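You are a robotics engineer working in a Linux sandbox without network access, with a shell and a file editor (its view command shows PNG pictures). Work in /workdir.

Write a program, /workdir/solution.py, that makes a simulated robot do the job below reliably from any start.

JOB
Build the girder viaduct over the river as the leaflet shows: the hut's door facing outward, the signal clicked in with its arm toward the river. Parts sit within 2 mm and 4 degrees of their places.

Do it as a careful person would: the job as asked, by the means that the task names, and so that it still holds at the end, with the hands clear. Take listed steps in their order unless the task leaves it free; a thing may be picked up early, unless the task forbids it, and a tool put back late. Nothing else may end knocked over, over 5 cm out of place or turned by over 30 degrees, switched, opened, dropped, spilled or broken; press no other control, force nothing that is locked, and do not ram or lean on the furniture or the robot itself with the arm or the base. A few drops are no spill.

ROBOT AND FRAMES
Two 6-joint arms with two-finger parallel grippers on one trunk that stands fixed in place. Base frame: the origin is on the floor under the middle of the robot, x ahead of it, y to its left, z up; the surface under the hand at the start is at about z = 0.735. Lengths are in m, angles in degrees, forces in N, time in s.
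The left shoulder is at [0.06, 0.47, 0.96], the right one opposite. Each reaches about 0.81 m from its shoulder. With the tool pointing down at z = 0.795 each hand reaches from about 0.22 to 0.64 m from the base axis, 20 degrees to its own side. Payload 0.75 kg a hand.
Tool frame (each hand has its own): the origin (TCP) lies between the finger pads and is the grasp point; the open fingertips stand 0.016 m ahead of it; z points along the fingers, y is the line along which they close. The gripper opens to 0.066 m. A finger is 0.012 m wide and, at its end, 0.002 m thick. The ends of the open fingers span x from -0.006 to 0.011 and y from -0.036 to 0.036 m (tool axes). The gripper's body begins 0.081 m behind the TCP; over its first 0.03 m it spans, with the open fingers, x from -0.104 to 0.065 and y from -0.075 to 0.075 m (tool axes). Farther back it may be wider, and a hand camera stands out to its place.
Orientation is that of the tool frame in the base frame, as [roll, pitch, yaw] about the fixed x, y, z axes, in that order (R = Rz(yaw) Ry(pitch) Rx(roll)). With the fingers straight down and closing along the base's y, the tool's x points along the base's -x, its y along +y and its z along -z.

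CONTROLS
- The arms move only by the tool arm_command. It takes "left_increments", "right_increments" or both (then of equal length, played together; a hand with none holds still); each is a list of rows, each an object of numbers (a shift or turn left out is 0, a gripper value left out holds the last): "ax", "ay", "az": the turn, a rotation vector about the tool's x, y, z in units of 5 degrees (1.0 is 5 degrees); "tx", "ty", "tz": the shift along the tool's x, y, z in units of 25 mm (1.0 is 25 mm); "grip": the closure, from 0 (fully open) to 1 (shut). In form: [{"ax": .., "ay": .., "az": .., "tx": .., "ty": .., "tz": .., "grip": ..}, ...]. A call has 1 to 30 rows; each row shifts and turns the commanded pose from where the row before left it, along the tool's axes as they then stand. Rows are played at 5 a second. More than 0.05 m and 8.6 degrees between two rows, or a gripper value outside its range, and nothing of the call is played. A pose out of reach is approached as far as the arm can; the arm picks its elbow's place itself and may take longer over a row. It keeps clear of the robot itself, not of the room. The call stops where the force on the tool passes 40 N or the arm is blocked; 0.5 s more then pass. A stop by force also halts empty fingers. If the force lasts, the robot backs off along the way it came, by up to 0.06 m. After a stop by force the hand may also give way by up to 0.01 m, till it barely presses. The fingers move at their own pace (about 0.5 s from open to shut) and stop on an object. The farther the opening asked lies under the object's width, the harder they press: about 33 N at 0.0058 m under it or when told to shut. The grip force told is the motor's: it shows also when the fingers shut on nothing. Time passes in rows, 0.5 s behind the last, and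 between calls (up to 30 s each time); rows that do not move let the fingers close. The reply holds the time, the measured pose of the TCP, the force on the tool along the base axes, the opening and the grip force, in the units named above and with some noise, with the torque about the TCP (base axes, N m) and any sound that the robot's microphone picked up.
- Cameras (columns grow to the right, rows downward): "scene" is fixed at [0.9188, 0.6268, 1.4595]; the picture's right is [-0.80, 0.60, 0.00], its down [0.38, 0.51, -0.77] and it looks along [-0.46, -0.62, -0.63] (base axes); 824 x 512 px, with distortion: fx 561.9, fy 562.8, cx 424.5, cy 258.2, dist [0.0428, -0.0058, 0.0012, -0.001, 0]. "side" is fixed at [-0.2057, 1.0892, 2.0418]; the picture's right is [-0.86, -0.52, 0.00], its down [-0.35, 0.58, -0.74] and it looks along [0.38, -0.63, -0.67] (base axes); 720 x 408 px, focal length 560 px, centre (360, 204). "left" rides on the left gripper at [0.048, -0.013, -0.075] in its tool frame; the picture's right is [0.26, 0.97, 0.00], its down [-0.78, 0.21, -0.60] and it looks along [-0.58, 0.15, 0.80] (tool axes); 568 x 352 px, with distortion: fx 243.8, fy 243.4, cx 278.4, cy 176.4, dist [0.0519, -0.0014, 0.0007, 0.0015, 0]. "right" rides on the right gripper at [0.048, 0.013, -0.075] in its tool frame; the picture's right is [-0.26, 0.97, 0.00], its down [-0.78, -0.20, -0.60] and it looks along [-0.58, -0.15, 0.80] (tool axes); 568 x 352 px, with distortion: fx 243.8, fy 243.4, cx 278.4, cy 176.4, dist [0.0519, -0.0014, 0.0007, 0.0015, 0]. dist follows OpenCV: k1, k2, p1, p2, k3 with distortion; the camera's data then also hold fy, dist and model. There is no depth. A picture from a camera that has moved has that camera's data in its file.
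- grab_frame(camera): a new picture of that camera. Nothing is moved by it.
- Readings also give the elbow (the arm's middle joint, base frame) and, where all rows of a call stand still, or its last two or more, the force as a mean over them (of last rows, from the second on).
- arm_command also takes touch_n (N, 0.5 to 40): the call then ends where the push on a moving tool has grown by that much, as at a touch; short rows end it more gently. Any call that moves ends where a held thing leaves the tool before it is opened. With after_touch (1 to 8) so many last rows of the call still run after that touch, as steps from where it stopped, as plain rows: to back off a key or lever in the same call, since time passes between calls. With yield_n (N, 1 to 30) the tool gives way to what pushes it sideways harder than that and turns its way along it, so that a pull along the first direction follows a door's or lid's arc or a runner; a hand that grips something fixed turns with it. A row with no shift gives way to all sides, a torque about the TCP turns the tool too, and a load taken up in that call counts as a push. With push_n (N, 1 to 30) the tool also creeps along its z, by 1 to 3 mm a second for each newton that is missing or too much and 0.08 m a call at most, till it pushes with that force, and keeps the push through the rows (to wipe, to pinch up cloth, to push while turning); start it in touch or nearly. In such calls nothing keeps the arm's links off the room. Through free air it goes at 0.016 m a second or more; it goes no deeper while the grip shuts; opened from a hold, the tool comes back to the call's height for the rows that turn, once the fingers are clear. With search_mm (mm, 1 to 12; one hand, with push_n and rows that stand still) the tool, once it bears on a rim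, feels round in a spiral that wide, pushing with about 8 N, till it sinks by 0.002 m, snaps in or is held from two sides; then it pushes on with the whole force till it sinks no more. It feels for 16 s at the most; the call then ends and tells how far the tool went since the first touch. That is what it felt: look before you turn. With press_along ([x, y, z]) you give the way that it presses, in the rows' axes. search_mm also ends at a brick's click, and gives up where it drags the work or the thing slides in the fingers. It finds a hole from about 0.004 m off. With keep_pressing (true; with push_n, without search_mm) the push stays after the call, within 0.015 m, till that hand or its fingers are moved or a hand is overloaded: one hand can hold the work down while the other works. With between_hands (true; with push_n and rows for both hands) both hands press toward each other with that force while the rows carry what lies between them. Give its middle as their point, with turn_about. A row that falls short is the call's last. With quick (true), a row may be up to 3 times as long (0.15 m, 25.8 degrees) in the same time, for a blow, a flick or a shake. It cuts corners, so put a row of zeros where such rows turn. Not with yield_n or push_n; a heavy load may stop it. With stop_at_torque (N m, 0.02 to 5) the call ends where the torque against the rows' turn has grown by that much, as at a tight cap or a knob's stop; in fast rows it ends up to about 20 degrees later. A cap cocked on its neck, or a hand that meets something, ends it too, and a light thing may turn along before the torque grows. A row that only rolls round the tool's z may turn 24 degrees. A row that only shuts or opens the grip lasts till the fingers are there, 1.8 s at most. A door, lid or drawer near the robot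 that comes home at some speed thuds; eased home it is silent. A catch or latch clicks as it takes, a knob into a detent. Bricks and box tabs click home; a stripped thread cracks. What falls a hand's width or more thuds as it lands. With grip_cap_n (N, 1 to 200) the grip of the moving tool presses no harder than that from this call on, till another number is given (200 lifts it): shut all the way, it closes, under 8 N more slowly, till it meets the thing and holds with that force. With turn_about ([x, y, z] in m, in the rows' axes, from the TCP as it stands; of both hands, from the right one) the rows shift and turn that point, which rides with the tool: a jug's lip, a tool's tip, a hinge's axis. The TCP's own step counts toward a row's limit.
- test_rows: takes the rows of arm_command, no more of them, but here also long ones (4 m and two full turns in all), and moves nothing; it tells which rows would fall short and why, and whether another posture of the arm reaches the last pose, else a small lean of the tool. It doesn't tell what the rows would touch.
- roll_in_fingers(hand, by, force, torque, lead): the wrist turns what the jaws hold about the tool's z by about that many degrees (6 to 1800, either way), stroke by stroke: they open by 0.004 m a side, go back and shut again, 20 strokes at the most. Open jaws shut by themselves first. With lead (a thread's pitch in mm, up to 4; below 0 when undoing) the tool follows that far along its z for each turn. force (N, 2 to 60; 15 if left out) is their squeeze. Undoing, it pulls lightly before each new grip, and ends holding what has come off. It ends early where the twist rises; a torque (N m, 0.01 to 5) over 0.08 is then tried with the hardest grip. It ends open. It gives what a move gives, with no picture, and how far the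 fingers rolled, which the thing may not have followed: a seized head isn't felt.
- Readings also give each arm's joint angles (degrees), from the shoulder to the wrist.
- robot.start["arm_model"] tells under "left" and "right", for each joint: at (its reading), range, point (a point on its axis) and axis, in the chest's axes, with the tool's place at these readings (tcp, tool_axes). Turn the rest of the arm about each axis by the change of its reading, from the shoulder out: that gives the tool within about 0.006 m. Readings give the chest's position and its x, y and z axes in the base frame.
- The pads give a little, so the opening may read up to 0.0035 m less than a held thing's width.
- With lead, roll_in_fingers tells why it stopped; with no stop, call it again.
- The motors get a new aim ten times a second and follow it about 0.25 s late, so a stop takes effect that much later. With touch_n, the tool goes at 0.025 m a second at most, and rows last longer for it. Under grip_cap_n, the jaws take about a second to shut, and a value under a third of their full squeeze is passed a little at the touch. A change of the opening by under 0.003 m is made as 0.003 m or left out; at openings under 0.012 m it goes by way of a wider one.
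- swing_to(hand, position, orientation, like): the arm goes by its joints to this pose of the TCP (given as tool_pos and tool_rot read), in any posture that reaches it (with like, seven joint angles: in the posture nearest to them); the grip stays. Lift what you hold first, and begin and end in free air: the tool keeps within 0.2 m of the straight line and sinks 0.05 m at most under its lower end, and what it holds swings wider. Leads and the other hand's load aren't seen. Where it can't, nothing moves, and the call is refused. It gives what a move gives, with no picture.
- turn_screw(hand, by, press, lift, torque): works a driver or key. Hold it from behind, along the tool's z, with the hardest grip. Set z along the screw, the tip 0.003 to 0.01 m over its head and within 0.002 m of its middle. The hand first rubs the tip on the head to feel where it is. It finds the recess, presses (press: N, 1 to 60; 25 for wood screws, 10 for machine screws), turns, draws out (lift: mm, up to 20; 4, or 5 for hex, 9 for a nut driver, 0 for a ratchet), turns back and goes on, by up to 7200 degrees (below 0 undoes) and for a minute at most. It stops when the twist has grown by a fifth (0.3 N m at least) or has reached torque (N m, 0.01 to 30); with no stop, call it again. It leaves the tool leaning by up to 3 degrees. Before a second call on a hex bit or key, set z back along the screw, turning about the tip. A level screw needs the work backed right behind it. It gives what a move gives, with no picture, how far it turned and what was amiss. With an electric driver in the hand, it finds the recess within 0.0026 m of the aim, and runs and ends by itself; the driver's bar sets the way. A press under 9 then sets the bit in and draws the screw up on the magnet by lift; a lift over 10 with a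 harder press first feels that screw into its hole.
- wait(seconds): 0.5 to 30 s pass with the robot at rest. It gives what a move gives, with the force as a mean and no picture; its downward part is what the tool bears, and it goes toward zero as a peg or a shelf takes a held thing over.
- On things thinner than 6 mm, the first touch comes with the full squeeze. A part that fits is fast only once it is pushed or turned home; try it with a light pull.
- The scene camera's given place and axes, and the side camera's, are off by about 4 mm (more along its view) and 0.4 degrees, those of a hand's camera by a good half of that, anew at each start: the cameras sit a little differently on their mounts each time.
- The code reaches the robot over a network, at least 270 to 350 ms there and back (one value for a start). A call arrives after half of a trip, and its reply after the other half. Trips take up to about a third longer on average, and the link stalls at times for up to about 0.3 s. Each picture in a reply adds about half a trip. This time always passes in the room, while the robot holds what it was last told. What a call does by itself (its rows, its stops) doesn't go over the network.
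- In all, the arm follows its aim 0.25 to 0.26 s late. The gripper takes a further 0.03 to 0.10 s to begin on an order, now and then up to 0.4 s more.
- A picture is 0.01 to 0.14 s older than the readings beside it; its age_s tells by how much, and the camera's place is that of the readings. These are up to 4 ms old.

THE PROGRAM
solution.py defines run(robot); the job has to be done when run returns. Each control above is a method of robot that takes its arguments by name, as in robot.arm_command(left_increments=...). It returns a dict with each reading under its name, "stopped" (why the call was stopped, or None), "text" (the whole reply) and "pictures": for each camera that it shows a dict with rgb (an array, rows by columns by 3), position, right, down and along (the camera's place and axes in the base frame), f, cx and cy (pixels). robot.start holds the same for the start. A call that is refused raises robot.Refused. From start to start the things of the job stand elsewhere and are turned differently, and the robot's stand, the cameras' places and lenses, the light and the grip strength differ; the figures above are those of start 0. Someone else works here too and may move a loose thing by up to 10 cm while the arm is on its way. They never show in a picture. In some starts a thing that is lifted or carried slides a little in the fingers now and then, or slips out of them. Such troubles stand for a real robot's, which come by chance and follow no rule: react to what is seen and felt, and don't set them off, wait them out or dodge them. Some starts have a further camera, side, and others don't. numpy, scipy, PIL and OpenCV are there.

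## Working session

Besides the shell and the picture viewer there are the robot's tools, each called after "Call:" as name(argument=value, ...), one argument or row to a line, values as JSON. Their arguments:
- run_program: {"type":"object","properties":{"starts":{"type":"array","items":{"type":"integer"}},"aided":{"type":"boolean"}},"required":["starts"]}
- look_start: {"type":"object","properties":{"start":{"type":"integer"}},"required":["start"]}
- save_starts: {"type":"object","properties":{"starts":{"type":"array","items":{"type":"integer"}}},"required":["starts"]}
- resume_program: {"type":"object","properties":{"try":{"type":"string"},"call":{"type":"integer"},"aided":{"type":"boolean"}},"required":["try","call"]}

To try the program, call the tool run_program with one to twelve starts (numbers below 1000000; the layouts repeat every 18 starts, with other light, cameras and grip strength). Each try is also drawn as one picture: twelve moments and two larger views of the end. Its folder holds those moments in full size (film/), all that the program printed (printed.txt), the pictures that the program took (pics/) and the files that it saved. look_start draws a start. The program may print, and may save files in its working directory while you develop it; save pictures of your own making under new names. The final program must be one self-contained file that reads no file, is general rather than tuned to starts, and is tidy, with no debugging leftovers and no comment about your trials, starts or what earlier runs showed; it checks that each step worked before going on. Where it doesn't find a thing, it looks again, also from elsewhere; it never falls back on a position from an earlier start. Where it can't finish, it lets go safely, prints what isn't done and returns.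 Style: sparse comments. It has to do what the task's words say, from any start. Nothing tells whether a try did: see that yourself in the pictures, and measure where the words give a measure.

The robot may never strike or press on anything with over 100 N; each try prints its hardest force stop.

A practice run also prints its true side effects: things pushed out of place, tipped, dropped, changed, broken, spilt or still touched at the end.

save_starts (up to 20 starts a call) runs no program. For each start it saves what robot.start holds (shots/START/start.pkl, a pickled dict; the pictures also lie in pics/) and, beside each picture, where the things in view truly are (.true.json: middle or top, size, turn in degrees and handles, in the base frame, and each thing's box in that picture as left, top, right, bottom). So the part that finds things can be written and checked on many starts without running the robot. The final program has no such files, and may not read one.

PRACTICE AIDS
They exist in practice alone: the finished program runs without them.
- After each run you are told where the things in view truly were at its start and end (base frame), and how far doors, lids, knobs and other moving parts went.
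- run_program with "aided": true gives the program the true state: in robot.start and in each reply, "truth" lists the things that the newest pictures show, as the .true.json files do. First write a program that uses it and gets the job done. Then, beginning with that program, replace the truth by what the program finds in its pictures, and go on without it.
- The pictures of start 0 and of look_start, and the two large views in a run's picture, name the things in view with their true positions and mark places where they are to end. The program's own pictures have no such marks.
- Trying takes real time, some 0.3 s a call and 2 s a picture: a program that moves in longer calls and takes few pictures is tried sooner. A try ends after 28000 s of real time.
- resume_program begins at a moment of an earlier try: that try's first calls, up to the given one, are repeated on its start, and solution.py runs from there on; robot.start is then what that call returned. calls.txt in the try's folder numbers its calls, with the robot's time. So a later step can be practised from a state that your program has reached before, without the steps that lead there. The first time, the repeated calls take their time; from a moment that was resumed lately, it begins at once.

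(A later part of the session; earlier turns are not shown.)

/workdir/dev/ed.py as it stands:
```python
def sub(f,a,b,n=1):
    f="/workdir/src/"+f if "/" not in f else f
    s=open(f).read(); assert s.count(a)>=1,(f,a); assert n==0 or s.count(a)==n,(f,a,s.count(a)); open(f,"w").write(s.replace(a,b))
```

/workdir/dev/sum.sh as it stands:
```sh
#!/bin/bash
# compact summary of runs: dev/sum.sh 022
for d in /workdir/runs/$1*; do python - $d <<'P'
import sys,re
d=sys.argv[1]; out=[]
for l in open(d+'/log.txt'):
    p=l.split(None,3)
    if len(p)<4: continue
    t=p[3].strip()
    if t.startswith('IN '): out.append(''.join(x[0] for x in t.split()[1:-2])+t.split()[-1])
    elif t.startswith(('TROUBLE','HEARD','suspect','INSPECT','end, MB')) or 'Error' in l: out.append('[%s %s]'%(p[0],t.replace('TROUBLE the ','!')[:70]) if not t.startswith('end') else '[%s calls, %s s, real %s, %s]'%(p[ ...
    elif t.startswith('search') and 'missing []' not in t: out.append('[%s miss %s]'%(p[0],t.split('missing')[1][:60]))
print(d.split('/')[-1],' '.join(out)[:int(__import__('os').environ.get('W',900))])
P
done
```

Call:
run_program(
  starts=[18,21,26,28,29,31,32,33,34,35],
)

```text
start 18: the program ran to its end; ended at 3915 s after 2069 calls; force stops 0; side effects: none; picture: runs/024_start18/film.png
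truly, at the start (base frame, m): tall pier middle [0.505, 0.389, 0.748], turned -85.0 degrees; low pier middle [0.608, 0.317, 0.772], turned 1.0 degrees; abutment middle [0.635, -0.29, 0.78], turned 90.0 degrees; abutment middle [0.572, -0.402, 0.78], turned 165.0 degrees; long girder middle [0.445, -0.05, 0.757], turned -90.0 degrees; short girder middle [0.402, 0.051, 0.757], turned -76.0 degrees; short girder middle [0.419, -0.155, 0.757], turned -84.0 degrees; long girder middle [0.493, -0.05, 0.757], turned -90.0 degrees; short girder middle [0.502, 0.238, 0.757], turned 71.0 degrees; short girder middle [0.721, -0.335, 0.757], turned -67.0 degrees; long track deck middle [0.442, 0.243, 0.75], turned -90.0 degrees; short track deck middle [0.472, -0.328, 0.75], turned -90.0 degrees; short track deck middle [0.444, -0.412, 0.75], turned -179.0 degrees; brick hut middle [0.726, 0.212, 0.765], turned -17.0 degrees; semaphore signal middle [0.54, 0.198, 0.798], turned -90.0 degrees; river scene middle [0.605, -0.05, 0.766], turned -90.0 degrees
truly, at the end (base frame, m): tall pier middle [0.604, 0.011, 0.784], turned 90.0 degrees; low pier middle [0.604, -0.112, 0.792], turned -90.0 degrees; abutment middle [0.604, -0.209, 0.81], turned -90.0 degrees; abutment middle [0.604, 0.108, 0.81], turned 90.0 degrees; long girder middle [0.618, -0.051, 0.827], turned -90.0 degrees; short girder middle [0.59, 0.056, 0.827], turned -90.0 degrees; short girder middle [0.618, -0.158, 0.827], turned 90.0 degrees; long girder middle [0.59, -0.051, 0.827], turned -90.0 degrees; short girder middle [0.618, 0.056, 0.827], turned 90.0 degrees; short girder middle [0.59, -0.158, 0.827], turned 90.0 degrees; long track deck middle [0.605, -0.051, 0.84], turned -90.0 degrees; short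 track deck middle [0.605, 0.057, 0.84], turned 89.0 degrees; short track deck middle [0.604, -0.158, 0.84], turned -90.0 degrees; brick hut middle [0.558, 0.107, 0.795], turned -90.0 degrees; semaphore signal middle [0.557, -0.201, 0.828], turned -90.0 degrees; green club t-shirt middle [0.533, -0.58, 0.765], its own corners (two of the hem, then the upper outer ends) [[0.456, -0.559, 0.737], [0.522, -0.609, 0.74], [0.521, -0.666, 0.736], [0.478, -0.491, 0.736]], the middle of its top edge [0.632, -0.605, 0.744], 18% lying open
Trying again: the short girder has turned in the fingers
Trying again: Singular matrix
Trying again: the short deck does not go in
Trying again: the short deck does not go in
The viaduct is built.

start 21: the program ran to its end; ended at 1514 s after 693 calls; force stops 0; side effects: none; picture: runs/024_start21/film.png
truly, at the start (base frame, m): tall pier middle [0.329, 0.278, 0.78], turned 91.0 degrees; low pier middle [0.57, 0.278, 0.772], turned -45.0 degrees; abutment middle [0.629, -0.258, 0.78], turned -151.0 degrees; abutment middle [0.533, -0.299, 0.78], turned -111.0 degrees; long girder middle [0.345, 0.05, 0.757], turned -90.0 degrees; short girder middle [0.308, 0.187, 0.757], turned -116.0 degrees; short girder middle [0.345, -0.09, 0.757], turned -90.0 degrees; long girder middle [0.596, 0.174, 0.757], turned 90.0 degrees; short girder middle [0.363, 0.315, 0.757], turned -176.0 degrees; short girder middle [0.393, -0.09, 0.757], turned -90.0 degrees; long track deck middle [0.438, 0.466, 0.746], turned 161.0 degrees; short track deck middle [0.39, -0.211, 0.75], turned -153.0 degrees; short track deck middle [0.361, -0.321, 0.75], turned 14.0 degrees; brick hut middle [0.304, 0.109, 0.765], turned 0.0 degrees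; semaphore signal middle [0.44, 0.298, 0.798], turned -90.0 degrees; river scene middle [0.505, 0.05, 0.766], turned -90.0 degrees
truly, at the end (base frame, m): tall pier middle [0.504, 0.111, 0.784], turned -90.0 degrees; low pier middle [0.504, -0.013, 0.792], turned -90.0 degrees; abutment middle [0.504, -0.109, 0.81], turned -90.0 degrees; abutment middle [0.504, 0.208, 0.81], turned 90.0 degrees; long girder middle [0.49, 0.049, 0.827], turned -90.0 degrees; short girder middle [0.49, 0.156, 0.827], turned -90.0 degrees; short girder middle [0.49, -0.058, 0.827], turned 90.0 degrees; long girder middle [0.518, 0.049, 0.827], turned 90.0 degrees; short girder middle [0.518, 0.156, 0.827], turned -90.0 degrees; short girder middle [0.518, -0.058, 0.827], turned 90.0 degrees; long track deck middle [0.504, 0.049, 0.84], turned -90.0 degrees; short track deck middle [0.504, -0.058, 0.84], turned -90.0 degrees; short track deck middle [0.504, 0.156, 0.84], turned -90.0 degrees; brick hut middle [0.457, 0.207, 0.795], turned -90.0 degrees; semaphore signal middle [0.457, -0.101, 0.828], turned -90.0 degrees; green club t-shirt middle [0.433, -0.48, 0.765], its own corners (two of the hem, then the upper outer ends) [[0.356, -0.459, 0.737], [0.422, -0.509, 0.74], [0.421, -0.566, 0.736], [0.378, -0.391, 0.736]], the middle of its top edge [0.532, -0.505, 0.744], 18% lying open
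The viaduct is built.

start 26: the program ran to its end; ended at 1708 s after 806 calls; force stops 0; side effects: none; picture: runs/024_start26/film.png
truly, at the start (base frame, m): tall pier middle [0.475, 0.296, 0.78], turned -113.0 degrees; low pier middle [0.576, 0.294, 0.772], turned -16.0 degrees; abutment middle [0.585, -0.3, 0.78], turned -103.0 degrees; abutment middle [0.366, -0.407, 0.78], turned 82.0 degrees; long girder middle [0.295, -0.05, 0.757], turned -90.0 degrees; short girder middle [0.295, 0.09, 0.757], turned -90.0 degrees; short girder middle [0.295, -0.19, 0.757], turned -90.0 degrees; long girder middle [0.343, -0.05, 0.757], turned -90.0 degrees; short girder middle [0.348, 0.198, 0.757], turned -93.0 degrees; short girder middle [0.343, -0.19, 0.757], turned -90.0 degrees; long track deck middle [0.266, 0.294, 0.75], turned -91.0 degrees; short track deck middle [0.322, -0.297, 0.75], turned 83.0 degrees; short track deck middle [0.54, -0.412, 0.75], turned 81.0 degrees; brick hut middle [0.385, 0.308, 0.765], turned 132.0 degrees; semaphore signal middle [0.39, 0.198, 0.798], turned -90.0 degrees; river scene middle [0.455, -0.05, 0.766], turned -90.0 degrees
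truly, at the end (base frame, m): tall pier middle [0.455, 0.012, 0.784], turned 90.0 degrees; low pier middle [0.455, -0.112, 0.792], turned -90.0 degrees; abutment middle [0.454, -0.208, 0.81], turned -90.0 degrees; abutment middle [0.455, 0.108, 0.81], turned 90.0 degrees; long girder middle [0.469, -0.05, 0.827], turned 90.0 degrees; short girder middle [0.441, 0.056, 0.827], turned -90.0 degrees; short girder middle [0.44, -0.157, 0.827], turned 90.0 degrees; long girder middle [0.441, -0.05, 0.827], turned -90.0 degrees; short girder middle [0.469, 0.056, 0.827], turned -90.0 degrees; short girder middle [0.468, -0.157, 0.827], turned 90.0 degrees; long track deck middle [0.455, -0.05, 0.84], turned 90.0 degrees; short track deck middle [0.454, 0.056, 0.84], turned 90.0 degrees; short track deck middle [0.454, -0.157, 0.84], turned 90.0 degrees; brick hut middle [0.408, 0.108, 0.795], turned -90.0 degrees; semaphore signal middle [0.407, -0.201, 0.828], turned -90.0 degrees; green club t-shirt middle [0.383, -0.58, 0.765], its own corners (two of the hem, then the upper outer ends) [[0.306, -0.559, 0.737], [0.372, -0.609, 0.74], [0.371, -0.666, 0.736], [0.328, -0.491, 0.736]], the middle of its top edge [0.482, -0.605, 0.744], 18% lying open
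The viaduct is built.

start 28: the program ran to its end; ended at 1847 s after 839 calls; force stops 0; side effects: none; picture: runs/024_start28/film.png
truly, at the start (base frame, m): tall pier middle [0.661, 0.246, 0.78], turned 79.0 degrees; low pier middle [0.581, 0.415, 0.748], turned 148.0 degrees; abutment middle [0.585, -0.24, 0.78], turned 90.0 degrees; abutment middle [0.375, -0.36, 0.78], turned -104.0 degrees; long girder middle [0.395, 0.0, 0.757], turned -90.0 degrees; short girder middle [0.395, 0.14, 0.757], turned -90.0 degrees; short girder middle [0.396, -0.214, 0.757], turned 148.0 degrees; long girder middle [0.443, 0.0, 0.757], turned -90.0 degrees; short girder middle [0.572, 0.257, 0.757], turned -89.0 degrees; short girder middle [0.343, -0.124, 0.748], turned 90.0 degrees; long track deck middle [0.425, 0.295, 0.75], turned -96.0 degrees; short track deck middle [0.482, -0.372, 0.75], turned -172.0 degrees; short track deck middle [0.606, -0.349, 0.75], turned -41.0 degrees; brick hut middle [0.498, 0.369, 0.765], turned 33.0 degrees; semaphore signal middle [0.49, 0.248, 0.798], turned -90.0 degrees; green club t-shirt middle [0.483, -0.53, 0.765], its own corners (two of the hem, then the upper outer ends) [[0.406, -0.509, 0.737], [0.472, -0.559, 0.74], [0.471, -0.616, 0.736], [0.428, -0.441, 0.736]], the middle of its top edge [0.582, -0.555, 0.744], 18% lying open
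truly, at the end (base frame, m): tall pier middle [0.554, 0.061, 0.784], turned 90.0 degrees; low pier middle [0.554, -0.063, 0.792], turned 90.0 degrees; abutment middle [0.554, -0.159, 0.81], turned -90.0 degrees; abutment middle [0.555, 0.157, 0.81], turned 90.0 degrees; long girder middle [0.568, -0.001, 0.827], turned -90.0 degrees; short girder middle [0.54, 0.105, 0.827], turned 90.0 degrees; short girder middle [0.568, -0.108, 0.827], turned -90.0 degrees; long girder middle [0.54, -0.001, 0.827], turned -90.0 degrees; short girder middle [0.568, 0.105, 0.827], turned -90.0 degrees; short girder middle [0.54, -0.108, 0.827], turned -90.0 degrees; long track deck middle [0.554, -0.001, 0.84], turned -90.0 degrees; short track deck middle [0.554, 0.105, 0.84], turned 90.0 degrees; short track deck middle [0.554, -0.108, 0.84], turned 90.0 degrees; brick hut middle [0.508, 0.158, 0.795], turned -89.0 degrees; semaphore signal middle [0.507, -0.151, 0.828], turned -90.0 degrees; green club t-shirt middle [0.483, -0.53, 0.765], its own corners (two of the hem, then the upper outer ends) [[0.406, -0.509, 0.737], [0.472, -0.559, 0.74], [0.471, -0.616, 0.736], [0.428, -0.441, 0.736]], the middle of its top edge [0.582, -0.555, 0.744], 18% lying open
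The viaduct is built.

start 29: the program ran to its end; ended at 3132 s after 1655 calls; force stops 0; side effects: none; picture: runs/024_start29/film.png
truly, at the start (base frame, m): tall pier middle [0.535, 0.461, 0.78], turned 166.0 degrees; low pier middle [0.676, 0.528, 0.772], turned 149.0 degrees; abutment middle [0.717, -0.166, 0.78], turned 14.0 degrees; abutment middle [0.634, -0.093, 0.78], turned 97.0 degrees; long girder middle [0.445, 0.15, 0.757], turned -90.0 degrees; short girder middle [0.445, 0.29, 0.757], turned -90.0 degrees; short girder middle [0.41, 0.047, 0.757], turned -108.0 degrees; long girder middle [0.493, 0.15, 0.757], turned -90.0 degrees; short girder middle [0.41, 0.511, 0.757], turned -96.0 degrees; short girder middle [0.508, -0.048, 0.757], turned 73.0 degrees; long track deck middle [0.455, 0.43, 0.75], turned -90.0 degrees; short track deck middle [0.45, -0.125, 0.75], turned -90.0 degrees; short track deck middle [0.529, -0.212, 0.75], turned -84.0 degrees; brick hut middle [0.518, 0.573, 0.751], turned -80.0 degrees; semaphore signal middle [0.54, 0.398, 0.798], turned -90.0 degrees
truly, at the end (base frame, m): tall pier middle [0.605, 0.212, 0.784], turned 90.0 degrees; low pier middle [0.605, 0.088, 0.792], turned 90.0 degrees; abutment middle [0.605, 0.308, 0.81], turned 90.0 degrees; abutment middle [0.605, -0.008, 0.81], turned -90.0 degrees; long girder middle [0.618, 0.15, 0.827], turned -90.0 degrees; short girder middle [0.591, 0.257, 0.827], turned -90.0 degrees; short girder middle [0.619, 0.042, 0.827], turned -90.0 degrees; long girder middle [0.591, 0.15, 0.827], turned -90.0 degrees; short girder middle [0.619, 0.257, 0.827], turned -91.0 degrees; short girder middle [0.591, 0.042, 0.827], turned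 90.0 degrees; long track deck middle [0.604, 0.151, 0.84], turned -90.0 degrees; short track deck middle [0.605, 0.257, 0.84], turned 90.0 degrees; short track deck middle [0.605, 0.042, 0.84], turned -90.0 degrees; brick hut middle [0.557, 0.308, 0.795], turned -90.0 degrees; semaphore signal middle [0.558, 0.0, 0.828], turned -90.0 degrees; green club t-shirt middle [0.533, -0.38, 0.765], its own corners (two of the hem, then the upper outer ends) [[0.456, -0.359, 0.737], [0.522, -0.409, 0.74], [0.521, -0.466, 0.736], [0.478, -0.291, 0.736]], the middle of its top edge [0.632, -0.405, 0.744], 18% lying open
Trying again: the abutment does not go in
Trying again: the abutment does not go in
Trying again: the abutment does not go in
Trying again: the short girder does not sit right
The viaduct is built.

start 31: the program ran to its end; ended at 1326 s after 638 calls; force stops 0; side effects: none; picture: runs/024_start31/film.png
truly, at the start (base frame, m): tall pier middle [0.45, 0.381, 0.78], turned -179.0 degrees; low pier middle [0.518, 0.374, 0.772], turned 61.0 degrees; abutment middle [0.535, -0.19, 0.78], turned 90.0 degrees; abutment middle [0.614, -0.324, 0.78], turned 166.0 degrees; long girder middle [0.345, 0.05, 0.757], turned -90.0 degrees; short girder middle [0.447, 0.476, 0.748], turned -53.0 degrees; short girder middle [0.345, -0.09, 0.757], turned -90.0 degrees; long girder middle [0.415, 0.063, 0.757], turned 99.0 degrees; short girder middle [0.311, 0.208, 0.757], turned 119.0 degrees; short girder middle [0.393, -0.09, 0.757], turned -90.0 degrees; long track deck middle [0.355, 0.33, 0.75], turned -90.0 degrees; short track deck middle [0.522, -0.301, 0.75], turned 174.0 degrees; short track deck middle [0.386, -0.236, 0.75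], turned 133.0 degrees; brick hut middle [0.595, 0.333, 0.765], turned -89.0 degrees; semaphore signal middle [0.44, 0.298, 0.798], turned -90.0 degrees; river scene middle [0.505, 0.05, 0.766], turned -90.0 degrees
truly, at the end (base frame, m): tall pier middle [0.504, 0.112, 0.784], turned 90.0 degrees; low pier middle [0.504, -0.013, 0.792], turned 90.0 degrees; abutment middle [0.505, 0.208, 0.81], turned 90.0 degrees; abutment middle [0.505, -0.109, 0.81], turned -90.0 degrees; long girder middle [0.518, 0.05, 0.827], turned -90.0 degrees; short girder middle [0.519, 0.156, 0.827], turned 90.0 degrees; short girder middle [0.49, -0.058, 0.827], turned -90.0 degrees; long girder middle [0.491, 0.05, 0.827], turned 90.0 degrees; short girder middle [0.49, 0.156, 0.827], turned -90.0 degrees; short girder middle [0.518, -0.058, 0.827], turned 90.0 degrees; long track deck middle [0.505, 0.05, 0.84], turned -90.0 degrees; short track deck middle [0.504, -0.058, 0.84], turned 89.0 degrees; short track deck middle [0.504, 0.156, 0.84], turned -90.0 degrees; brick hut middle [0.457, 0.207, 0.795], turned -90.0 degrees; semaphore signal middle [0.457, -0.101, 0.828], turned -90.0 degrees; green club t-shirt middle [0.434, -0.48, 0.765], its own corners (two of the hem, then the upper outer ends) [[0.356, -0.459, 0.737], [0.422, -0.509, 0.74], [0.421, -0.566, 0.736], [0.378, -0.391, 0.736]], the middle of its top edge [0.532, -0.505, 0.744], 18% lying open
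The viaduct is built.

start 32: the program ran to its end; ended at 2549 s after 1233 calls; force stops 0; side effects: none; picture: runs/024_start32/film.png
truly, at the start (base frame, m): tall pier middle [0.385, 0.393, 0.78], turned -59.0 degrees; low pier middle [0.648, 0.442, 0.772], turned -171.0 degrees; abutment middle [0.585, -0.09, 0.78], turned 90.0 degrees; abutment middle [0.49, -0.187, 0.78], turned -83.0 degrees; long girder middle [0.363, 0.22, 0.757], turned 80.0 degrees; short girder middle [0.488, 0.528, 0.757], turned -81.0 degrees; short girder middle [0.374, 0.015, 0.757], turned -92.0 degrees; long girder middle [0.636, 0.289, 0.757], turned 92.0 degrees; short girder middle [0.443, 0.29, 0.757], turned -90.0 degrees; short girder middle [0.443, 0.01, 0.757], turned -90.0 degrees; long track deck middle [0.374, 0.51, 0.75], turned 75.0 degrees; short track deck middle [0.397, -0.187, 0.75], turned 139.0 degrees; short track deck middle [0.656, -0.177, 0.75], turned 77.0 degrees; brick hut middle [0.625, 0.506, 0.765], turned -161.0 degrees; semaphore signal middle [0.49, 0.398, 0.798], turned -90.0 degrees; green club t-shirt middle [0.483, -0.38, 0.765], its own corners (two of the hem, then the upper outer ends) [[0.406, -0.359, 0.737], [0.472, -0.409, 0.74], [0.471, -0.466, 0.736], [0.428, -0.291, 0.736]], the middle of its top edge [0.582, -0.405, 0.744], 18% lying open
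truly, at the end (base frame, m): tall pier middle [0.556, 0.212, 0.784], turned 90.0 degrees; low pier middle [0.555, 0.088, 0.792], turned -90.0 degrees; abutment middle [0.555, -0.008, 0.81], turned -90.0 degrees; abutment middle [0.556, 0.308, 0.81], turned 90.0 degrees; long girder middle [0.57, 0.15, 0.827], turned -90.0 degrees; short girder middle [0.57, 0.258, 0.827], turned -90.0 degrees; short girder middle [0.541, 0.044, 0.827], turned -90.0 degrees; long girder middle [0.532, 0.15, 0.824], turned 90.0 degrees; short girder middle [0.542, 0.258, 0.827], turned -90.0 degrees; short girder middle [0.569, 0.044, 0.827], turned -90.0 degrees; long track deck middle [0.555, 0.15, 0.838], turned 90.0 degrees; short track deck middle [0.555, 0.258, 0.84], turned -90.0 degrees; short track deck middle [0.556, 0.043, 0.84], turned 90.0 degrees; brick hut middle [0.508, 0.308, 0.795], turned -90.0 degrees; semaphore signal middle [0.508, 0.0, 0.828], turned -90.0 degrees; green club t-shirt middle [0.483, -0.38, 0.765], its own corners (two of the hem, then the upper outer ends) [[0.406, -0.359, 0.737], [0.472, -0.409, 0.74], [0.471, -0.466, 0.736], [0.428, -0.291, 0.736]], the middle of its top edge [0.582, -0.405, 0.744], 18% lying open
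Trying again: the long girder has moved
Trying again: the left arm stopped: out of reach
The viaduct is built.

start 33: the program ran to its end; ended at 1586 s after 742 calls; force stops 0; side effects: none; picture: runs/024_start33/film.png
truly, at the start (base frame, m): tall pier middle [0.481, 0.389, 0.748], turned 125.0 degrees; low pier middle [0.395, 0.383, 0.763], turned 169.0 degrees; abutment middle [0.568, -0.28, 0.78], turned 54.0 degrees; abutment middle [0.477, -0.296, 0.78], turned 115.0 degrees; long girder middle [0.595, -0.048, 0.757], turned -96.0 degrees; short girder middle [0.605, 0.238, 0.757], turned 77.0 degrees; short girder middle [0.421, -0.178, 0.757], turned 91.0 degrees; long girder middle [0.393, -0.05, 0.757], turned -90.0 degrees; short girder middle [0.444, 0.292, 0.757], turned 172.0 degrees; short girder middle [0.618, -0.395, 0.757], turned 17.0 degrees; long track deck middle [0.347, 0.179, 0.75], turned -178.0 degrees; short track deck middle [0.35, -0.325, 0.75], turned -90.0 degrees; short track deck middle [0.441, -0.403, 0.75], turned -134.0 degrees; brick hut middle [0.543, 0.186, 0.765], turned -84.0 degrees; semaphore signal middle [0.44, 0.198, 0.798], turned -90.0 degrees; river scene middle [0.505, -0.05, 0.766], turned -90.0 degrees
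truly, at the end (base frame, m): tall pier middle [0.505, 0.012, 0.784], turned -90.0 degrees; low pier middle [0.504, -0.112, 0.792], turned -90.0 degrees; abutment middle [0.504, -0.209, 0.81], turned -90.0 degrees; abutment middle [0.505, 0.108, 0.81], turned 90.0 degrees; long girder middle [0.49, -0.051, 0.827], turned -90.0 degrees; short girder middle [0.491, 0.057, 0.827], turned 90.0 degrees; short girder middle [0.49, -0.158, 0.827], turned 90.0 degrees; long girder middle [0.518, -0.051, 0.827], turned -90.0 degrees; short girder middle [0.519, 0.057, 0.827], turned -90.0 degrees; short girder middle [0.518, -0.157, 0.827], turned 90.0 degrees; long track deck middle [0.504, -0.05, 0.84], turned 90.0 degrees; short track deck middle [0.504, 0.056, 0.84], turned 89.0 degrees; short track deck middle [0.504, -0.157, 0.84], turned -90.0 degrees; brick hut middle [0.458, 0.108, 0.795], turned -91.0 degrees; semaphore signal middle [0.457, -0.201, 0.828], turned -90.0 degrees; green club t-shirt middle [0.433, -0.58, 0.765], its own corners (two of the hem, then the upper outer ends) [[0.356, -0.559, 0.737], [0.422, -0.609, 0.74], [0.421, -0.666, 0.736], [0.378, -0.491, 0.736]], the middle of its top edge [0.532, -0.605, 0.744], 18% lying open
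The viaduct is built.

start 34: the program ran to its end; ended at 3447 s after 1187 calls; force stops 0; side effects: none; picture: runs/024_start34/film.png
truly, at the start (base frame, m): tall pier middle [0.506, 0.201, 0.78], turned 157.0 degrees; low pier middle [0.617, 0.249, 0.772], turned -107.0 degrees; abutment middle [0.517, -0.281, 0.78], turned 66.0 degrees; abutment middle [0.373, -0.429, 0.78], turned 160.0 degrees; long girder middle [0.345, -0.05, 0.757], turned -90.0 degrees; short girder middle [0.382, 0.181, 0.757], turned 145.0 degrees; short girder middle [0.346, -0.27, 0.757], turned 19.0 degrees; long girder middle [0.393, -0.05, 0.757], turned -90.0 degrees; short girder middle [0.393, 0.09, 0.757], turned -90.0 degrees; short girder middle [0.31, -0.149, 0.757], turned -90.0 degrees; long track deck middle [0.528, 0.335, 0.749], turned 175.0 degrees; short track deck middle [0.574, -0.427, 0.75], turned -169.0 degrees; short track deck middle [0.354, -0.332, 0.75], turned -6.0 degrees; brick hut middle [0.36, 0.297, 0.765], turned -64.0 degrees; semaphore signal middle [0.44, 0.198, 0.798], turned -90.0 degrees; river scene middle [0.505, -0.05, 0.766], turned -90.0 degrees
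truly, at the end (base frame, m): tall pier middle [0.505, 0.034, 0.773], turned 90.0 degrees; low pier middle [0.505, -0.112, 0.792], turned 90.0 degrees; abutment middle [0.505, -0.208, 0.81], turned -90.0 degrees; abutment middle [0.505, 0.108, 0.81], turned 90.0 degrees; long girder middle [0.503, -0.007, 0.776], turned -90.0 degrees; short girder middle [0.382, 0.181, 0.757], turned 145.0 degrees; short girder middle [0.346, -0.27, 0.757], turned 19.0 degrees; long girder middle [0.519, -0.048, 0.814], turned -90.0 degrees; short girder middle [0.393, 0.09, 0.757], turned -90.0 degrees; short girder middle [0.31, -0.149, 0.757], turned -90.0 degrees; long track deck middle [0.528, 0.336, 0.748], turned 176.0 degrees; short track deck middle [0.574, -0.427, 0.75], turned -169.0 degrees; short track deck middle [0.354, -0.332, 0.75], turned -6.0 degrees; brick hut middle [0.36, 0.297, 0.765], turned -64.0 degrees; semaphore signal middle [0.44, 0.198, 0.798], turned -90.0 degrees; green club t-shirt middle [0.433, -0.58, 0.765], its own corners (two of the hem, then the upper outer ends) [[0.356, -0.559, 0.737], [0.422, -0.609, 0.74], [0.421, -0.666, 0.736], [0.378, -0.491, 0.736]], the middle of its top edge [0.532, -0.605, 0.744], 18% lying open
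Trying again: the tall pier slipped out of the left hand
Trying again: the long girder has turned in the fingers
Trying again: the long girder has turned in the fingers
Trying again: the long girder has turned in the fingers
Trying again: the long girder does not sit right
Trying again: the long girder does not sit right
Trying again: no tall pier was in sight
Trying again: no tall pier was in sight
Trying again: no tall pier was in sight
Trying again: no tall pier was in sight
Trying again: no tall pier was in sight
Trying again: no tall pier was in sight
Trying again: no tall pier was in sight
Trying again: no tall pier was in sight
Trying again: no tall pier was in sight
Not built in: tall pier, long girder, long girder, short girder, short girder, short girder, short girder, long deck, short deck, short deck, hut, signal

start 35: the program ran to its end; ended at 2132 s after 1005 calls; force stops 0; side effects: none; picture: runs/024_start35/film.png
truly, at the start (base frame, m): tall pier middle [0.518, 0.38, 0.78], turned -115.0 degrees; low pier middle [0.476, 0.477, 0.748], turned -100.0 degrees; abutment middle [0.676, -0.231, 0.78], turned 110.0 degrees; abutment middle [0.59, -0.313, 0.78], turned -62.0 degrees; long girder middle [0.395, 0.05, 0.757], turned -90.0 degrees; short girder middle [0.358, 0.347, 0.757], turned -84.0 degrees; short girder middle [0.395, -0.09, 0.757], turned -90.0 degrees; long girder middle [0.557, 0.331, 0.757], turned 0.0 degrees; short girder middle [0.414, 0.275, 0.757], turned 45.0 degrees; short girder middle [0.355, -0.087, 0.757], turned 75.0 degrees; long track deck middle [0.604, 0.455, 0.747], turned 72.0 degrees; short track deck middle [0.38, -0.221, 0.75], turned -79.0 degrees; short track deck middle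 [0.485, -0.225, 0.75], turned -90.0 degrees; brick hut middle [0.592, 0.269, 0.765], turned 49.0 degrees; semaphore signal middle [0.49, 0.298, 0.798], turned -90.0 degrees; river scene middle [0.555, 0.05, 0.766], turned -90.0 degrees
truly, at the end (base frame, m): tall pier middle [0.555, 0.112, 0.784], turned 90.0 degrees; low pier middle [0.555, -0.012, 0.792], turned 90.0 degrees; abutment middle [0.555, -0.109, 0.81], turned -90.0 degrees; abutment middle [0.555, 0.208, 0.81], turned 90.0 degrees; long girder middle [0.541, 0.05, 0.827], turned -90.0 degrees; short girder middle [0.569, 0.156, 0.827], turned -90.0 degrees; short girder middle [0.569, -0.057, 0.827], turned -90.0 degrees; long girder middle [0.569, 0.05, 0.827], turned 90.0 degrees; short girder middle [0.541, 0.156, 0.827], turned -90.0 degrees; short girder middle [0.541, -0.057, 0.827], turned 90.0 degrees; long track deck middle [0.554, 0.049, 0.84], turned -90.0 degrees; short track deck middle [0.555, 0.156, 0.84], turned 90.0 degrees; short track deck middle [0.555, -0.057, 0.84], turned -90.0 degrees; brick hut middle [0.508, 0.208, 0.795], turned -90.0 degrees; semaphore signal middle [0.507, -0.101, 0.828], turned -90.0 degrees; green club t-shirt middle [0.483, -0.48, 0.765], its own corners (two of the hem, then the upper outer ends) [[0.406, -0.459, 0.737], [0.472, -0.509, 0.74], [0.471, -0.566, 0.736], [0.428, -0.391, 0.736]], the middle of its top edge [0.582, -0.505, 0.744], 18% lying open
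Trying again: the fingers did not shut on the abutment
Trying again: the long girder does not sit right
The viaduct is built.
```

```bash
cd /workdir
W=1300 dev/sum.sh 024; grep -h -A14 "BUG" runs/024_start18/log.txt | cut -c1-150 | tail -12
```

```text
024_start18 [55 miss  ['tall pier', 'short deck'] [('short deck', 0.67)]] tpa5t[-] lpa2t[-] aa1t[0] aa1t[-] lga1t[-] lga6t[-] [506 !short girder has turned in the fingers] sga1t[0] sga1t[0] [627 TROUBLE BUG Traceback (most recent call last):] sga1t[-] sga1t[-] lda2t[-] [1144 !short deck does not go in] [1560 !short deck does not go in] sda1t[0] sda2t[-] ha1t[0] [2043 HEARD snap] sa1t[-] [2067 INSPECT [0.1, 0.1, 0.1, 0.1, 0.0, 0.2, 0.0, 0.0, 0.2, 0.4, 0.5, 0.3, 0] [2069 calls, 3915 s, real 4448, MB 493 cpu 472.]
024_start21 [52 miss  ['abutment', 'hut', 'signal'] [('signal', 0.69)]] tpa1t[0] lpa1t[0] aa1t[0] aa1t[-] lga4t[0] lga1t[0] sga1t[0] sga3t[-] sga1t[-] sga1t[-] lda1t[0] sda1t[0] sda1t[-] ha1t[0] [667 HEARD snap] sa1t[-] [691 INSPECT [0.1, 0.1, 0.1, 0.1, 0.4, 0.1, 0.1, 0.2, 0.2, 0.4, 0.6, 0.7, 0] [693 calls, 1514 s, real 1884, MB 493 cpu 161.]
024_start26 tpa1t[0] lpa4t[-] aa2t[-] aa2t[0] lga4t[-] lga4t[-] sga1t[0] [415 suspect long deck None 2] sga2t[-] sga1t[-] sga1t[-] lda1t[0] sda1t[-] sda1t[-] ha3t[0] [778 HEARD snap] sa4t[0] [804 INSPECT [0.1, 0.1, 0.1, 0.1, 0.3, 0.3, 0.5, 0.2, 0.1, 0.4, 0.2, 0.5, 0] [806 calls, 1708 s, real 1924, MB 477 cpu 156.]
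024_start28 [53 miss  ['short girder', 'signal'] [('signal', 0.7)]] tpa1t[0] lpa3t[-] aa1t[0] aa1t[-] lga1t[-] [255 suspect signal None 2] lga4t[0] [328 suspect signal None 2] sga2t[0] sga4t[-] sga1t[-] sga1t[-] lda3t[0] sda1t[0] sda3t[-] ha2t[0] [813 HEARD snap] sa1t[-] [837 INSPECT [0.1, 0.1, 0.1, 0.1, 0.0, 0.3, 0.0, 0.0, 0.1, 0.5, 0.4, 0.4, 0] [839 calls, 1847 s, real 2395, MB 486 cpu 183.]
024_start29 [54 miss  ['low pier', 'hut'] []] tpa1t[0] lpa1t[0] [329 !abutment does not go in] [510 !abutment does not go in] [690 !abutment does not go in] aa2t[0] aa3t[0] lga1t[0] lga2t[0] sga1t[0] [931 !short girder does not sit right] sga1t[0] sga1t[0] sga3t[0] sga8t[0] lda1t[0] sda1t[0] sda4t[0] ha1t[0] [1629 HEARD snap] sa5t[0] [1653 INSPECT [0.1, 0.1, 0.1, 0.1, 0.0, 0.3, 0.0, 0.0, 0.3, 0.4, 0.6, 0.2, 0] [1655 calls, 3132 s, real 3793, MB 490 cpu 299.]
024_start31 [49 miss  ['hut'] []] tpa2t[0] lpa1t[0] aa1t[0] aa1t[-] lga2t[0] lga1t[0] sga1t[0] sga1t[0] sga1t[-] sga2t[-] lda1t[0] sda1t[0] sda1t[-] ha1t[0] [614 HEARD snap] sa2t[-] [637 INSPECT [0.1, 0.1, 0.1, 0.1, 0.0, 0.3, 0.2, 0.0, 0.1, 0.3, 0.5, 0.8, 0] [638 calls, 1326 s, real 1546, MB 481 cpu 142.]
024_start32 [55 miss  ['long girder'] []] tpa1t[0] lpa2t[0] aa1t[0] aa1t[0] lga1t[0] [308 !long girder has moved] lga6t[0] sga1t[0] sga1t[0] sga2t[0] [835 !left arm stopped: out of reach] sga5t[0] lda1t[0] sda1t[0] sda5t[0] ha5t[0] [1210 HEARD snap] sa1t[0] [1231 INSPECT [0.0, 0.1, 0.0, 0.1, 0.0, 0.4, 0.0, 0.2, 0.0, 0.3, 1.2, 0.3, 0] [1233 calls, 2549 s, real 3053, MB 470 cpu 247.]
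024_start33 [53 miss  ['tall pier', 'long girder'] [('long girder', 0.66)]] tpa1t[0] lpa1t[-] aa1t[0] aa1t[-] lga4t[-] lga5t[-] sga1t[0] sga1t[0] sga1t[-] sga1t[-] lda2t[-] sda1t[-] sda2t[-] ha1t[0] [718 HEARD snap] sa1t[-] [741 INSPECT [0.1, 0.1, 0.1, 0.1, 0.1, 0.0, 0.1, 0.0, 0.1, 0.2, 0.3, 0.3, 0] [742 calls, 1586 s, real 1843, MB 540 cpu 168.]
024_start34 [56 miss  ['abutment', 'long girder', 'signal'] [('signal', 0.67), ('] [68 !tall pier slipped out of the left hand] tpa1t[0] lpa1t[-] aa1t[0] aa1t[-] lga2t[-] [368 !long girder has turned in the fingers] [406 !long girder has turned in the fingers] [446 !long girder has turned in the fingers] lga1t[-] [506 !long girder does not sit right] [506 suspect long girder 4 8] [545 miss  ['long girder'] []] [545 miss  ['long girder'] []] lga1t[-] [583 !long girder does not sit right] [583 suspect tall pier 0 2] [627 miss  ['tall pier', 'long girder'] [('long girder', 0.58), ('tall] [627 miss  ['tall pier', 'long girder'] [('long girder', 0.58), ('tall] [650 miss  ['tall pier', 'long girder'] [('long girder', 0.52)]] [707 miss  ['tall pier', 'long girder'] [('long girder', 0.47)]] [707 miss  ['tall pier', 'long girder'] [('long girder', 0.48)]] [720 miss  ['tall pier'] []] [720 TROUBLE no tall pier was in sight] [776 miss  ['tall pier'] [('tall pier', 0.48)]] [776 miss  ['tall pier'] [('tall pier', 0.44)]] [787 miss  ['tall pier'] [('tall pier', 0.41)]] [787 TROUBLE no tall pier was in sight] [841 miss  ['tall pier'] []] [841 miss  ['tall pier'] []] [841 TROUBLE no tall pier was in sight] [895 miss  ['tall pier'] []] [895 miss  ['tall pier'] []] [895 TROUBLE no tall pier was in sight] [952
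024_start35 [54 miss  ['low pier'] []] tpa2t[0] lpa1t[0] aa1t[0] [181 !fingers did not shut on the abutment] aa1t[-] lga5t[0] [329 !long girder does not sit right] lga1t[0] lga1t[0] sga4t[-] sga1t[0] sga1t[-] sga1t[-] lda1t[0] sda2t[0] sda3t[-] ha1t[0] [979 HEARD snap] sa1t[-] [1003 INSPECT [0.1, 0.1, 0.1, 0.1, 0.0, 0.3, 0.4, 0.0, 0.1, 0.0, 0.3, 0.4, 0] [1005 calls, 2131 s, real 2614, MB 481 cpu 203.]
    ~~~~~~~~~~~~^^^^^^^^^^^^^^^^^^^^^^
  File "solution.py", line 2364, in advance
    self.carry_on(plan, lambda last: self.seat(last, step))
    ~~~~~~~~~~~~~^^^^^^^^^^^^^^^^^^^^^^^^^^^^^^^^^^^^^^^^^^
  File "solution.py", line 2333, in carry_on
    finish(plan)
    ~~~~~~^^^^^^
  File "solution.py", line 2364, in <lambda>
    self.carry_on(plan, lambda last: self.seat(last, step))
                                     ~~~~~~~~~^^^^^^^^^^^^
  File "solution.py", line 2122, in seat
    if self.peck(arm, body, aim, trim, n == 0):
```

```bash
cd /workdir; sed -i "s|out.append(''.join(x\[0\] for x in t.split()\[1:-2\])+t.split()\[-1\])|out.append(''.join(x[0] for x in t.split('after')[0].split()[1:])+t.split('after')[1].split()[0])|; s|'suspect','INSPECT'|'suspect'|" dev/sum.sh; grep -A26 "BUG" runs/024_start18/log.txt | cut -c1-150 | tail -12 | grep -v "~~"; awk '$1>=255 && $1<=590' runs/024_start34/log.txt | grep -v "^ *[0-9]* *[0-9]* *[0-9]* *\(14.5\|11.5\|8.5\) " | cut -c1-5,17-150 | head -150
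```

```text
  File "solution.py", line 2068, in peck
    lower(height, side * (height - POCKET_DEPTH) / (wall + 7))
  File "solution.py", line 2051, in lower
    self.inch(arm, (river.pose @ place)[:3, 3] + height * UP + trim + aside, body.local[:3, 3])
  File "solution.py", line 1886, in inch
    moves, weights = np.linalg.inv(turns) * np.sign(arm.drag[:3]), np.eye(3) - 0.65 * np.outer(way, way)
    ainv = _umath_linalg.inv(a, signature=signature)
 257 look right 0.76 abutment 0.78 moved 0.2 0.1 0.3 -0.1 -0.0 0.0 
 257 PLAN [3] abutment  r w25 c[-6, 0, 56] > lean 0 tilt 0 lee 19 gap 7 cost 0.0
 261 look right 0.72 abutment 0.74 moved 0.1 0.1 -0.2 -0.0 0.1 0.0 [('short girder', 0.31)]
 262    top 2.0 2.1 20.1 0.3 -0.2 0.4
 266        6 0.3 0.2 5.7 0.2 -0.2 0.4
 267        2.5 0.1 0.3 3.8 0.2 -0.3 0.4
 269 look right 0.71 abutment 0.75 moved -0.1 -0.1 0.1 0.1 -0.1 0.1 
 269    proud 3.53 -0.1 0.3 3.3 0.4 -0.2 0.3
 270        1 -0.1 -0.0 1.0 0.4 -0.2 0.3
 272 look right 0.71 abutment 0.75 moved 0.1 0.0 -0.1 -0.0 0.0 0.0 
 272    proud 0.91 -0.1 -0.1 0.7 0.4 -0.1 0.3
 272 IN abutment after 1 trim [-0.2 -0.1  0. ]
 276 look right 0.73 abutment 0.73 moved 0.4 0.1 0.6 0.0 -0.2 -0.0 
 276    verified abutment 1
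 276    misfit 0.1 -0.4 0.6 -0.2 -0.0 -0.0
 276 dumped s4
 276 PLAN [4] long girder  r w8 c[0, 0, 11] > lean 0 tilt 20 lee 13 gap 7 cost 0.3
 281 look right 0.72 long girder 0.73 moved -0.3 -0.2 0.5 -0.4 0.3 -0.1 
 286 shut 7.0 8 [-0.1  0.2  0.1] 36.0
 289 look right 0.74 long girder 0.74 moved 0.9 0.1 -0.3 0.1 -0.0 -0.2 
 289 PLAN [4] long girder  r w7 c[1, 0, 11] > lean 0 tilt 20 lee 13 gap 7 cost 0.2
 292 look right 0.74 long girder 0.71 moved 1.3 0.1 -0.5 0.2 -0.8 -0.1 [('short girder', 0.4)]
 293    top -1.8 2.7 18.9 0.5 -0.1 -0.4
 294    top -1.3 2.0 17.0 -0.2 0.4 0.3
 295    top -0.9 3.0 20.1 0.2 -0.2 -0.2
 299        6 -0.5 0.0 7.7 0.2 -0.1 -0.1
 300        2.5 0.7 1.1 4.5 0.5 -0.2 -0.2
 302 look right 0.76 long girder 0.71 moved -0.1 0.0 -0.8 0.2 -3.2 0.1 
 302    proud 7.84 0.7 0.8 4.9 -2.8 -0.1 -0.3
 305 look right 0.76 long girder 0.73 moved -0.2 -0.3 0.0 1.1 -0.1 0.4 
 305    top -1.2 1.6 20.8 0.2 1.1 -0.3
 306    top -2.1 1.9 18.6 0.0 0.1 -0.0
 310        6 0.7 0.9 7.3 0.2 -0.1 -0.1
 311        2.5 -0.5 1.4 2.4 0.6 -0.2 -0.1
 313 look right 0.76 long girder 0.7 moved -0.8 0.1 -0.4 -0.5 0.8 -0.1 
 313    proud 3.95 -0.4 0.6 2.4 1.4 -0.8 -0.2
 314        1 -0.3 0.6 2.4 1.4 -0.8 -0.2
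 316 look right 0.76 long girder 0.7 moved -0.0 -0.0 0.0 0.1 -0.2 -0.0 
 316    proud 3.65 -0.3 0.7 2.4 1.2 -0.7 -0.2
 317        0 -0.1 0.9 2.3 1.5 -0.7 -0.2
 319 look right 0.76 long girder 0.68 moved 0.4 -0.3 0.3 0.9 -1.7 0.1 
 319    proud 2.45 -0.4 1.4 2.2 -0.2 0.1 0.0
 319 IN long girder after 2 trim [-0.3 -0.3  0. ]
 323    rethought long girder 4 0.57 0.82 -0.8 1.1 4.1 3.4 3.2 -0.2
 323 look right 0.75 long girder 0.57 moved 0.2 -0.2 0.2 -0.4 -0.1 0.0 
 328 look right 0.69 long girder 0.76 moved 0.1 0.7 -0.2 1.9 -0.1 0.0 
 332 look right 0.73 long girder 0.63 moved -0.0 0.2 0.2 0.3 0.1 -0.0 
 332    verified long girder 1
 332    misfit 0.7 -0.3 0.2 -0.1 -1.9 -0.0
 332 dumped s5
 332 PLAN [5] long girder  r w8 c[0, 0, 11] > lean 0 tilt 10 lee 14 gap 7 cost 0.9
 335 look right 0.68 long girder 0.75 moved -0.3 -0.0 0.4 -0.2 0.3 -0.1 
 340 shut 7.0 8 [-0.5 -0.2  0.2] 36.0
 343 look right 0.69 long girder 0.74 moved 1.3 0.3 -0.7 -0.2 0.2 0.1 [('short girder', 0.39)]
 343 PLAN [5] long girder  r w7 c[-1, 0, 10] > lean 0 tilt 10 lee 14 gap 7 cost 0.9
 346 look right 0.76 long girder 0.7 moved -1.8 0.0 -1.1 0.0 3.0 0.3 
 347    top -0.0 -0.4 17.7 0.3 -0.1 -0.4
 348    top 0.9 -3.2 18.6 -0.1 0.5 0.3
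 349    top 3.1 -1.4 21.6 0.3 -0.7 -0.1
 353        6 0.4 0.0 5.8 0.5 -0.6 -0.3
 354        2.5 0.8 0.3 5.0 0.7 -0.7 -0.3
 357 look right 0.77 long girder 0.69 moved -0.0 -0.2 2.1 1.0 4.9 0.4 
 357    top 1.0 -1.8 18.3 5.1 0.7 -0.7
 358    top -1.4 2.1 14.8 -0.3 0.1 0.5
 359    top -2.1 2.1 17.9 0.1 0.3 -0.1
 363        6 -0.0 0.6 8.3 0.8 -0.3 0.1
 364        2.5 -0.0 -0.3 5.2 1.0 -0.5 0.1
 367 look right 0.77 long girder 0.7 moved 0.1 0.1 0.2 -0.1 1.6 -0.6 
 367    top -2.0 2.2 17.5 1.7 -0.0 0.9
 368 TROUBLE the long girder has turned in the fingers
 368 PLAN [5] long girder  r w7 c[3, 0, 11] > lean 4 tilt 5 lee 9 gap 7 cost 10.7
 371 look right 0.76 long girder 0.69 moved -0.6 0.2 -0.0 -0.6 -0.9 -0.1 [('short deck', 0.19)]
 372    top -3.5 2.9 22.8 0.6 0.1 0.5
 373    top -3.0 0.2 11.5 -0.3 0.5 0.1
 377        6 0.0 -0.5 8.2 -0.0 0.3 0.0
 378        2.5 1.2 1.1 6.4 0.3 -0.0 0.0
 381 look right 0.77 long girder 0.68 moved -0.1 -0.0 0.1 -0.0 1.3 0.2 
 381    top -2.5 0.2 16.8 1.2 0.3 -0.3
 382    top 1.5 -2.5 19.5 -0.1 -0.4 -0.3
 383    top 0.9 -3.2 18.6 -0.4 0.2 -0.1
 387        6 0.9 0.3 6.0 -0.3 0.1 -0.1
 388        2.5 0.8 0.7 5.3 -0.1 -0.1 -0.2
 391 look right 0.76 long girder 0.68 moved 0.3 0.0 0.1 -0.1 1.8 -0.1 [('short deck', 0.27)]
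 391    top 0.5 -3.4 19.6 1.8 -0.1 0.4
 392    top -2.0 2.0 15.5 -0.2 0.5 -0.2
 396        6 0.1 -0.0 6.9 0.1 0.3 -0.1
 397        2.5 0.1 -0.2 6.5 0.4 0.0 -0.2
 403 look right 0.77 long girder 0.67 moved 0.2 -0.1 0.1 0.2 -0.4 -0.1 [('short deck', 0.2)]
 405    rethought long girder None 0.59 0.7 5.5 0.2 -0.3 -2.6 1.5 -0.6
 405 look left 0.72 long girder 0.7 moved 4.6 0.7 1.1 -5.0 1.9 -0.2 
 405    top -1.6 5.7 13.8 1.2 -4.7 0.7
 406 TROUBLE the long girder has turned in the fingers
 406 PLAN [5] long girder  r w7 c[-1, 0, 13] > lean 0 tilt 6 lee 10 gap 7 cost 15.7
 411 look right 0.68 long girder 0.6 moved -0.6 0.7 -0.4 0.5 1.2 0.9 [('long girder', 0.19)]
 412    top -3.0 -0.2 12.5 -0.4 0.1 -0.1
 416        6 -1.1 -0.3 7.2 -0.0 -0.2 -0.1
 417        2.5 -0.8 -0.4 3.6 -0.2 -0.1 -0.0
 419 look right 0.69 long girder 0.58 moved -1.0 0.2 -0.5 -0.4 1.6 0.6 [('tall pier', 0.38), ('long girder', 0.33)]
 419    proud 5.7 -1.2 0.8 3.8 -1.7 0.4 -0.8
 422 look right 0.68 long girder 0.66 moved -0.2 0.2 -0.0 -0.7 0.4 0.1 [('tall pier', 0.34), ('long girder', 0.17)]
 422    top 1.3 -3.6 17.3 -0.9 0.0 -0.1
 426        6 1.0 -0.9 7.0 -1.0 -0.1 -0.3
 427        2.5 0.9 2.5 4.9 -0.6 -0.5 -0.2
 429 look right 0.69 long girder 0.64 moved 2.1 0.3 -0.1 -0.9 5.1 -0.3 [('long girder', 0.31)]
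 429    proud 10.78 0.5 0.4 4.6 -5.8 0.3 -0.3
 432 look right 0.68 long girder 0.65 moved 0.2 0.2 -0.3 -0.2 0.2 0.0 [('long girder', 0.35)]
 432    top -1.4 0.9 16.5 -0.4 0.0 -0.2
 436        6 0.1 1.1 8.2 -0.2 -0.4 0.1
 437        2.5 0.2 2.0 5.4 0.1 -0.5 0.2
 443 look right 0.64 long girder 0.65 moved 2.4 0.1 -0.4 -0.4 4.2 0.1 [('long girder', 0.15)]
 445    rethought long girder None 0.32 0.58 0.1 -4.4 1.7 11.4 -1.6 -4.1
 445 look left 0.67 long girder 0.58 moved 0.1 -4.4 1.7 11.4 -1.6 -4.1 [('tall pier', 0.37), ('long girder', 0.36)]
 445    top 2.3 1.8 22.2 -2.1 -12.2 1.0
 446 TROUBLE the long girder has turned in the fingers
 446 PLAN [5] long girder aside r w7 c[-1, -1, 13] > lean 0 tilt 15 lee 22 gap 7 cost 7.1
 451 look right 0.73 long girder 0.73 moved -0.7 0.5 -0.0 -0.8 0.7 1.0 
 457 look right 0.73 long girder 0.81 moved 0.3 -2.2 -0.3 -0.1 -1.2 0.6 
 457 PLAN [5] long girder  r w8 c[0, 0, 11] > lean 0 tilt 20 lee 19 gap 7 cost 0.8
 461 look right 0.73 long girder 0.68 moved 0.3 -0.2 0.8 -0.1 1.0 0.0 
 466 shut 7.0 8 [0.3 0.9 0.2] 36.0
 475    top 0.5 3.1 18.2 0.6 -0.0 -0.0
 479        6 -0.1 0.5 7.7 0.7 -0.1 0.0
 480        2.5 0.2 0.2 3.0 0.7 -0.0 0.1
 482 look right 0.65 long girder 0.64 moved 0.3 0.0 -0.1 -0.0 0.3 0.2 [('long girder', 0.14)]
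 482    proud 3.23 -0.1 -0.1 2.8 0.4 0.2 -0.1
 483        1 -0.0 0.0 2.7 0.5 0.2 -0.1
 485 look right 0.66 long girder 0.65 moved 0.6 -0.1 -0.1 0.2 0.1 -0.2 [('long girder', 0.14)]
 485    proud 2.92 0.0 -0.6 2.5 0.4 -0.1 0.0
 485 IN long girder after 1 trim [-0.1 -0.1  0. ]
 489 look right 0.63 long girder 0.34 moved -0.1 -0.1 0.1 0.0 0.5 -0.1 [('long girder', 0.2), ('long girder', 0.34)]
 493    rethought long girder 5 0.24 0.63 -1.6 -4.1 -12.1 -6.6 -2.3 10.0
 493 look right 0.61 long girder 0.24 moved 0.2 0.1 -0.2 0.4 -0.2 0.0 [('tall pier', 0.34), ('long girder', 0.21), ('long girder', 0.24)]
 496 look right 0.59 long girder 0.28 moved 0.0 -0.1 0.0 -0.1 0.4 -0.0 [('tall pier', 0.3), ('long girder', 0.31), ('long girder', 0.28)]
 496    verified long girder -2
 502    rethought long girder None 0.57 0.68 -2.2 -4.5 -4.6 -8.1 0.4 2.7
 502 look right 0.7 long girder 0.68 moved 6.7 2.6 -6.4 -3.7 -9.1 -5.2 [('tall pier', 0.33), ('long girder', 0.32)]
 506    rethought long girder None 0.31 0.57 2.6 -1.9 -10.7 -4.3 -0.6 21.5
 506 look right 0.53 long girder 0.57 moved 1.9 2.6 -10.7 0.6 -4.3 21.5 [('tall pier', 0.24), ('long girder', 0.26)]
 506 TROUBLE the long girder does not sit right
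 506 suspect long girder 4 8
 511    rethought long girder None 0.23 0.74 -3.6 -0.9 -1.2 -0.8 -3.1 -12.5
 511 look right 0.48 long girder 0.18 moved 0.1 0.2 0.0 -0.3 -0.1 0.2 [('tall pier', 0.33), ('long girder', 0.18)]
 514 look right 0.61 long girder 0.2 moved 0.0 -0.2 -0.0 -0.3 -0.3 -0.1 [('tall pier', 0.19), ('long girder', 0.2), ('long girder', 0.38), 
 514    verified long girder -2
 517    rethought long girder None 0.37 0.61 -0.6 7.0 3.5 -8.1 5.4 -2.8
 517 look right 0.65 long girder 0.42 moved 0.0 0.0 0.0 -0.0 -0.1 -0.1 [('tall pier', 0.38), ('long girder', 0.42)]
 521    rethought long girder None 0.27 0.74 -1.5 -0.8 0.6 2.2 -7.1 1.4
 521 look right 0.57 long girder 0.2 moved -0.0 -0.0 -0.0 -0.0 0.0 -0.0 [('tall pier', 0.34), ('long girder', 0.2)]
 524 look right 0.57 long girder 0.35 moved 0.0 0.0 -0.0 0.1 -0.1 0.0 [('tall pier', 0.32), ('abutment', 0.22), ('long girder', 0.35)]
 531 look left 0.68 [('tall pier', 0.27)]
```

```bash
cd /workdir; cat dev/ov.py; python dev/ov.py 024_start34 130,0,1000,520 0.6 3 319 323 328 332 357 391 403 405 411
```

```text
import sys,cv2,numpy as np
# ov.py run x0,y0,x1,y1 scale cols n...
d=sys.argv[1]; x0,y0,x1,y1=map(int,sys.argv[2].split(',')); s=float(sys.argv[3]); cols=int(sys.argv[4]); ims=[]
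for n in sys.argv[5:]:
    im=cv2.imread('/workdir/runs/%s/o%04d.jpg'%(d,int(n)))[y0:y1,x0:x1]; im=cv2.resize(im,None,fx=s,fy=s,interpolation=cv2.INTER_AREA if s<1 else cv2.INTER_CUBIC)
    cv2.putText(im,n,(4,16),0,.55,(0,255,255),1); ims.append(im)
while len(ims)%cols: ims.append(0*ims[0])
cv2.imwrite('/tmp/v.png',np.vstack([np.hstack(ims[i:i+cols]) for i in range(0,len(ims),cols)]))
```

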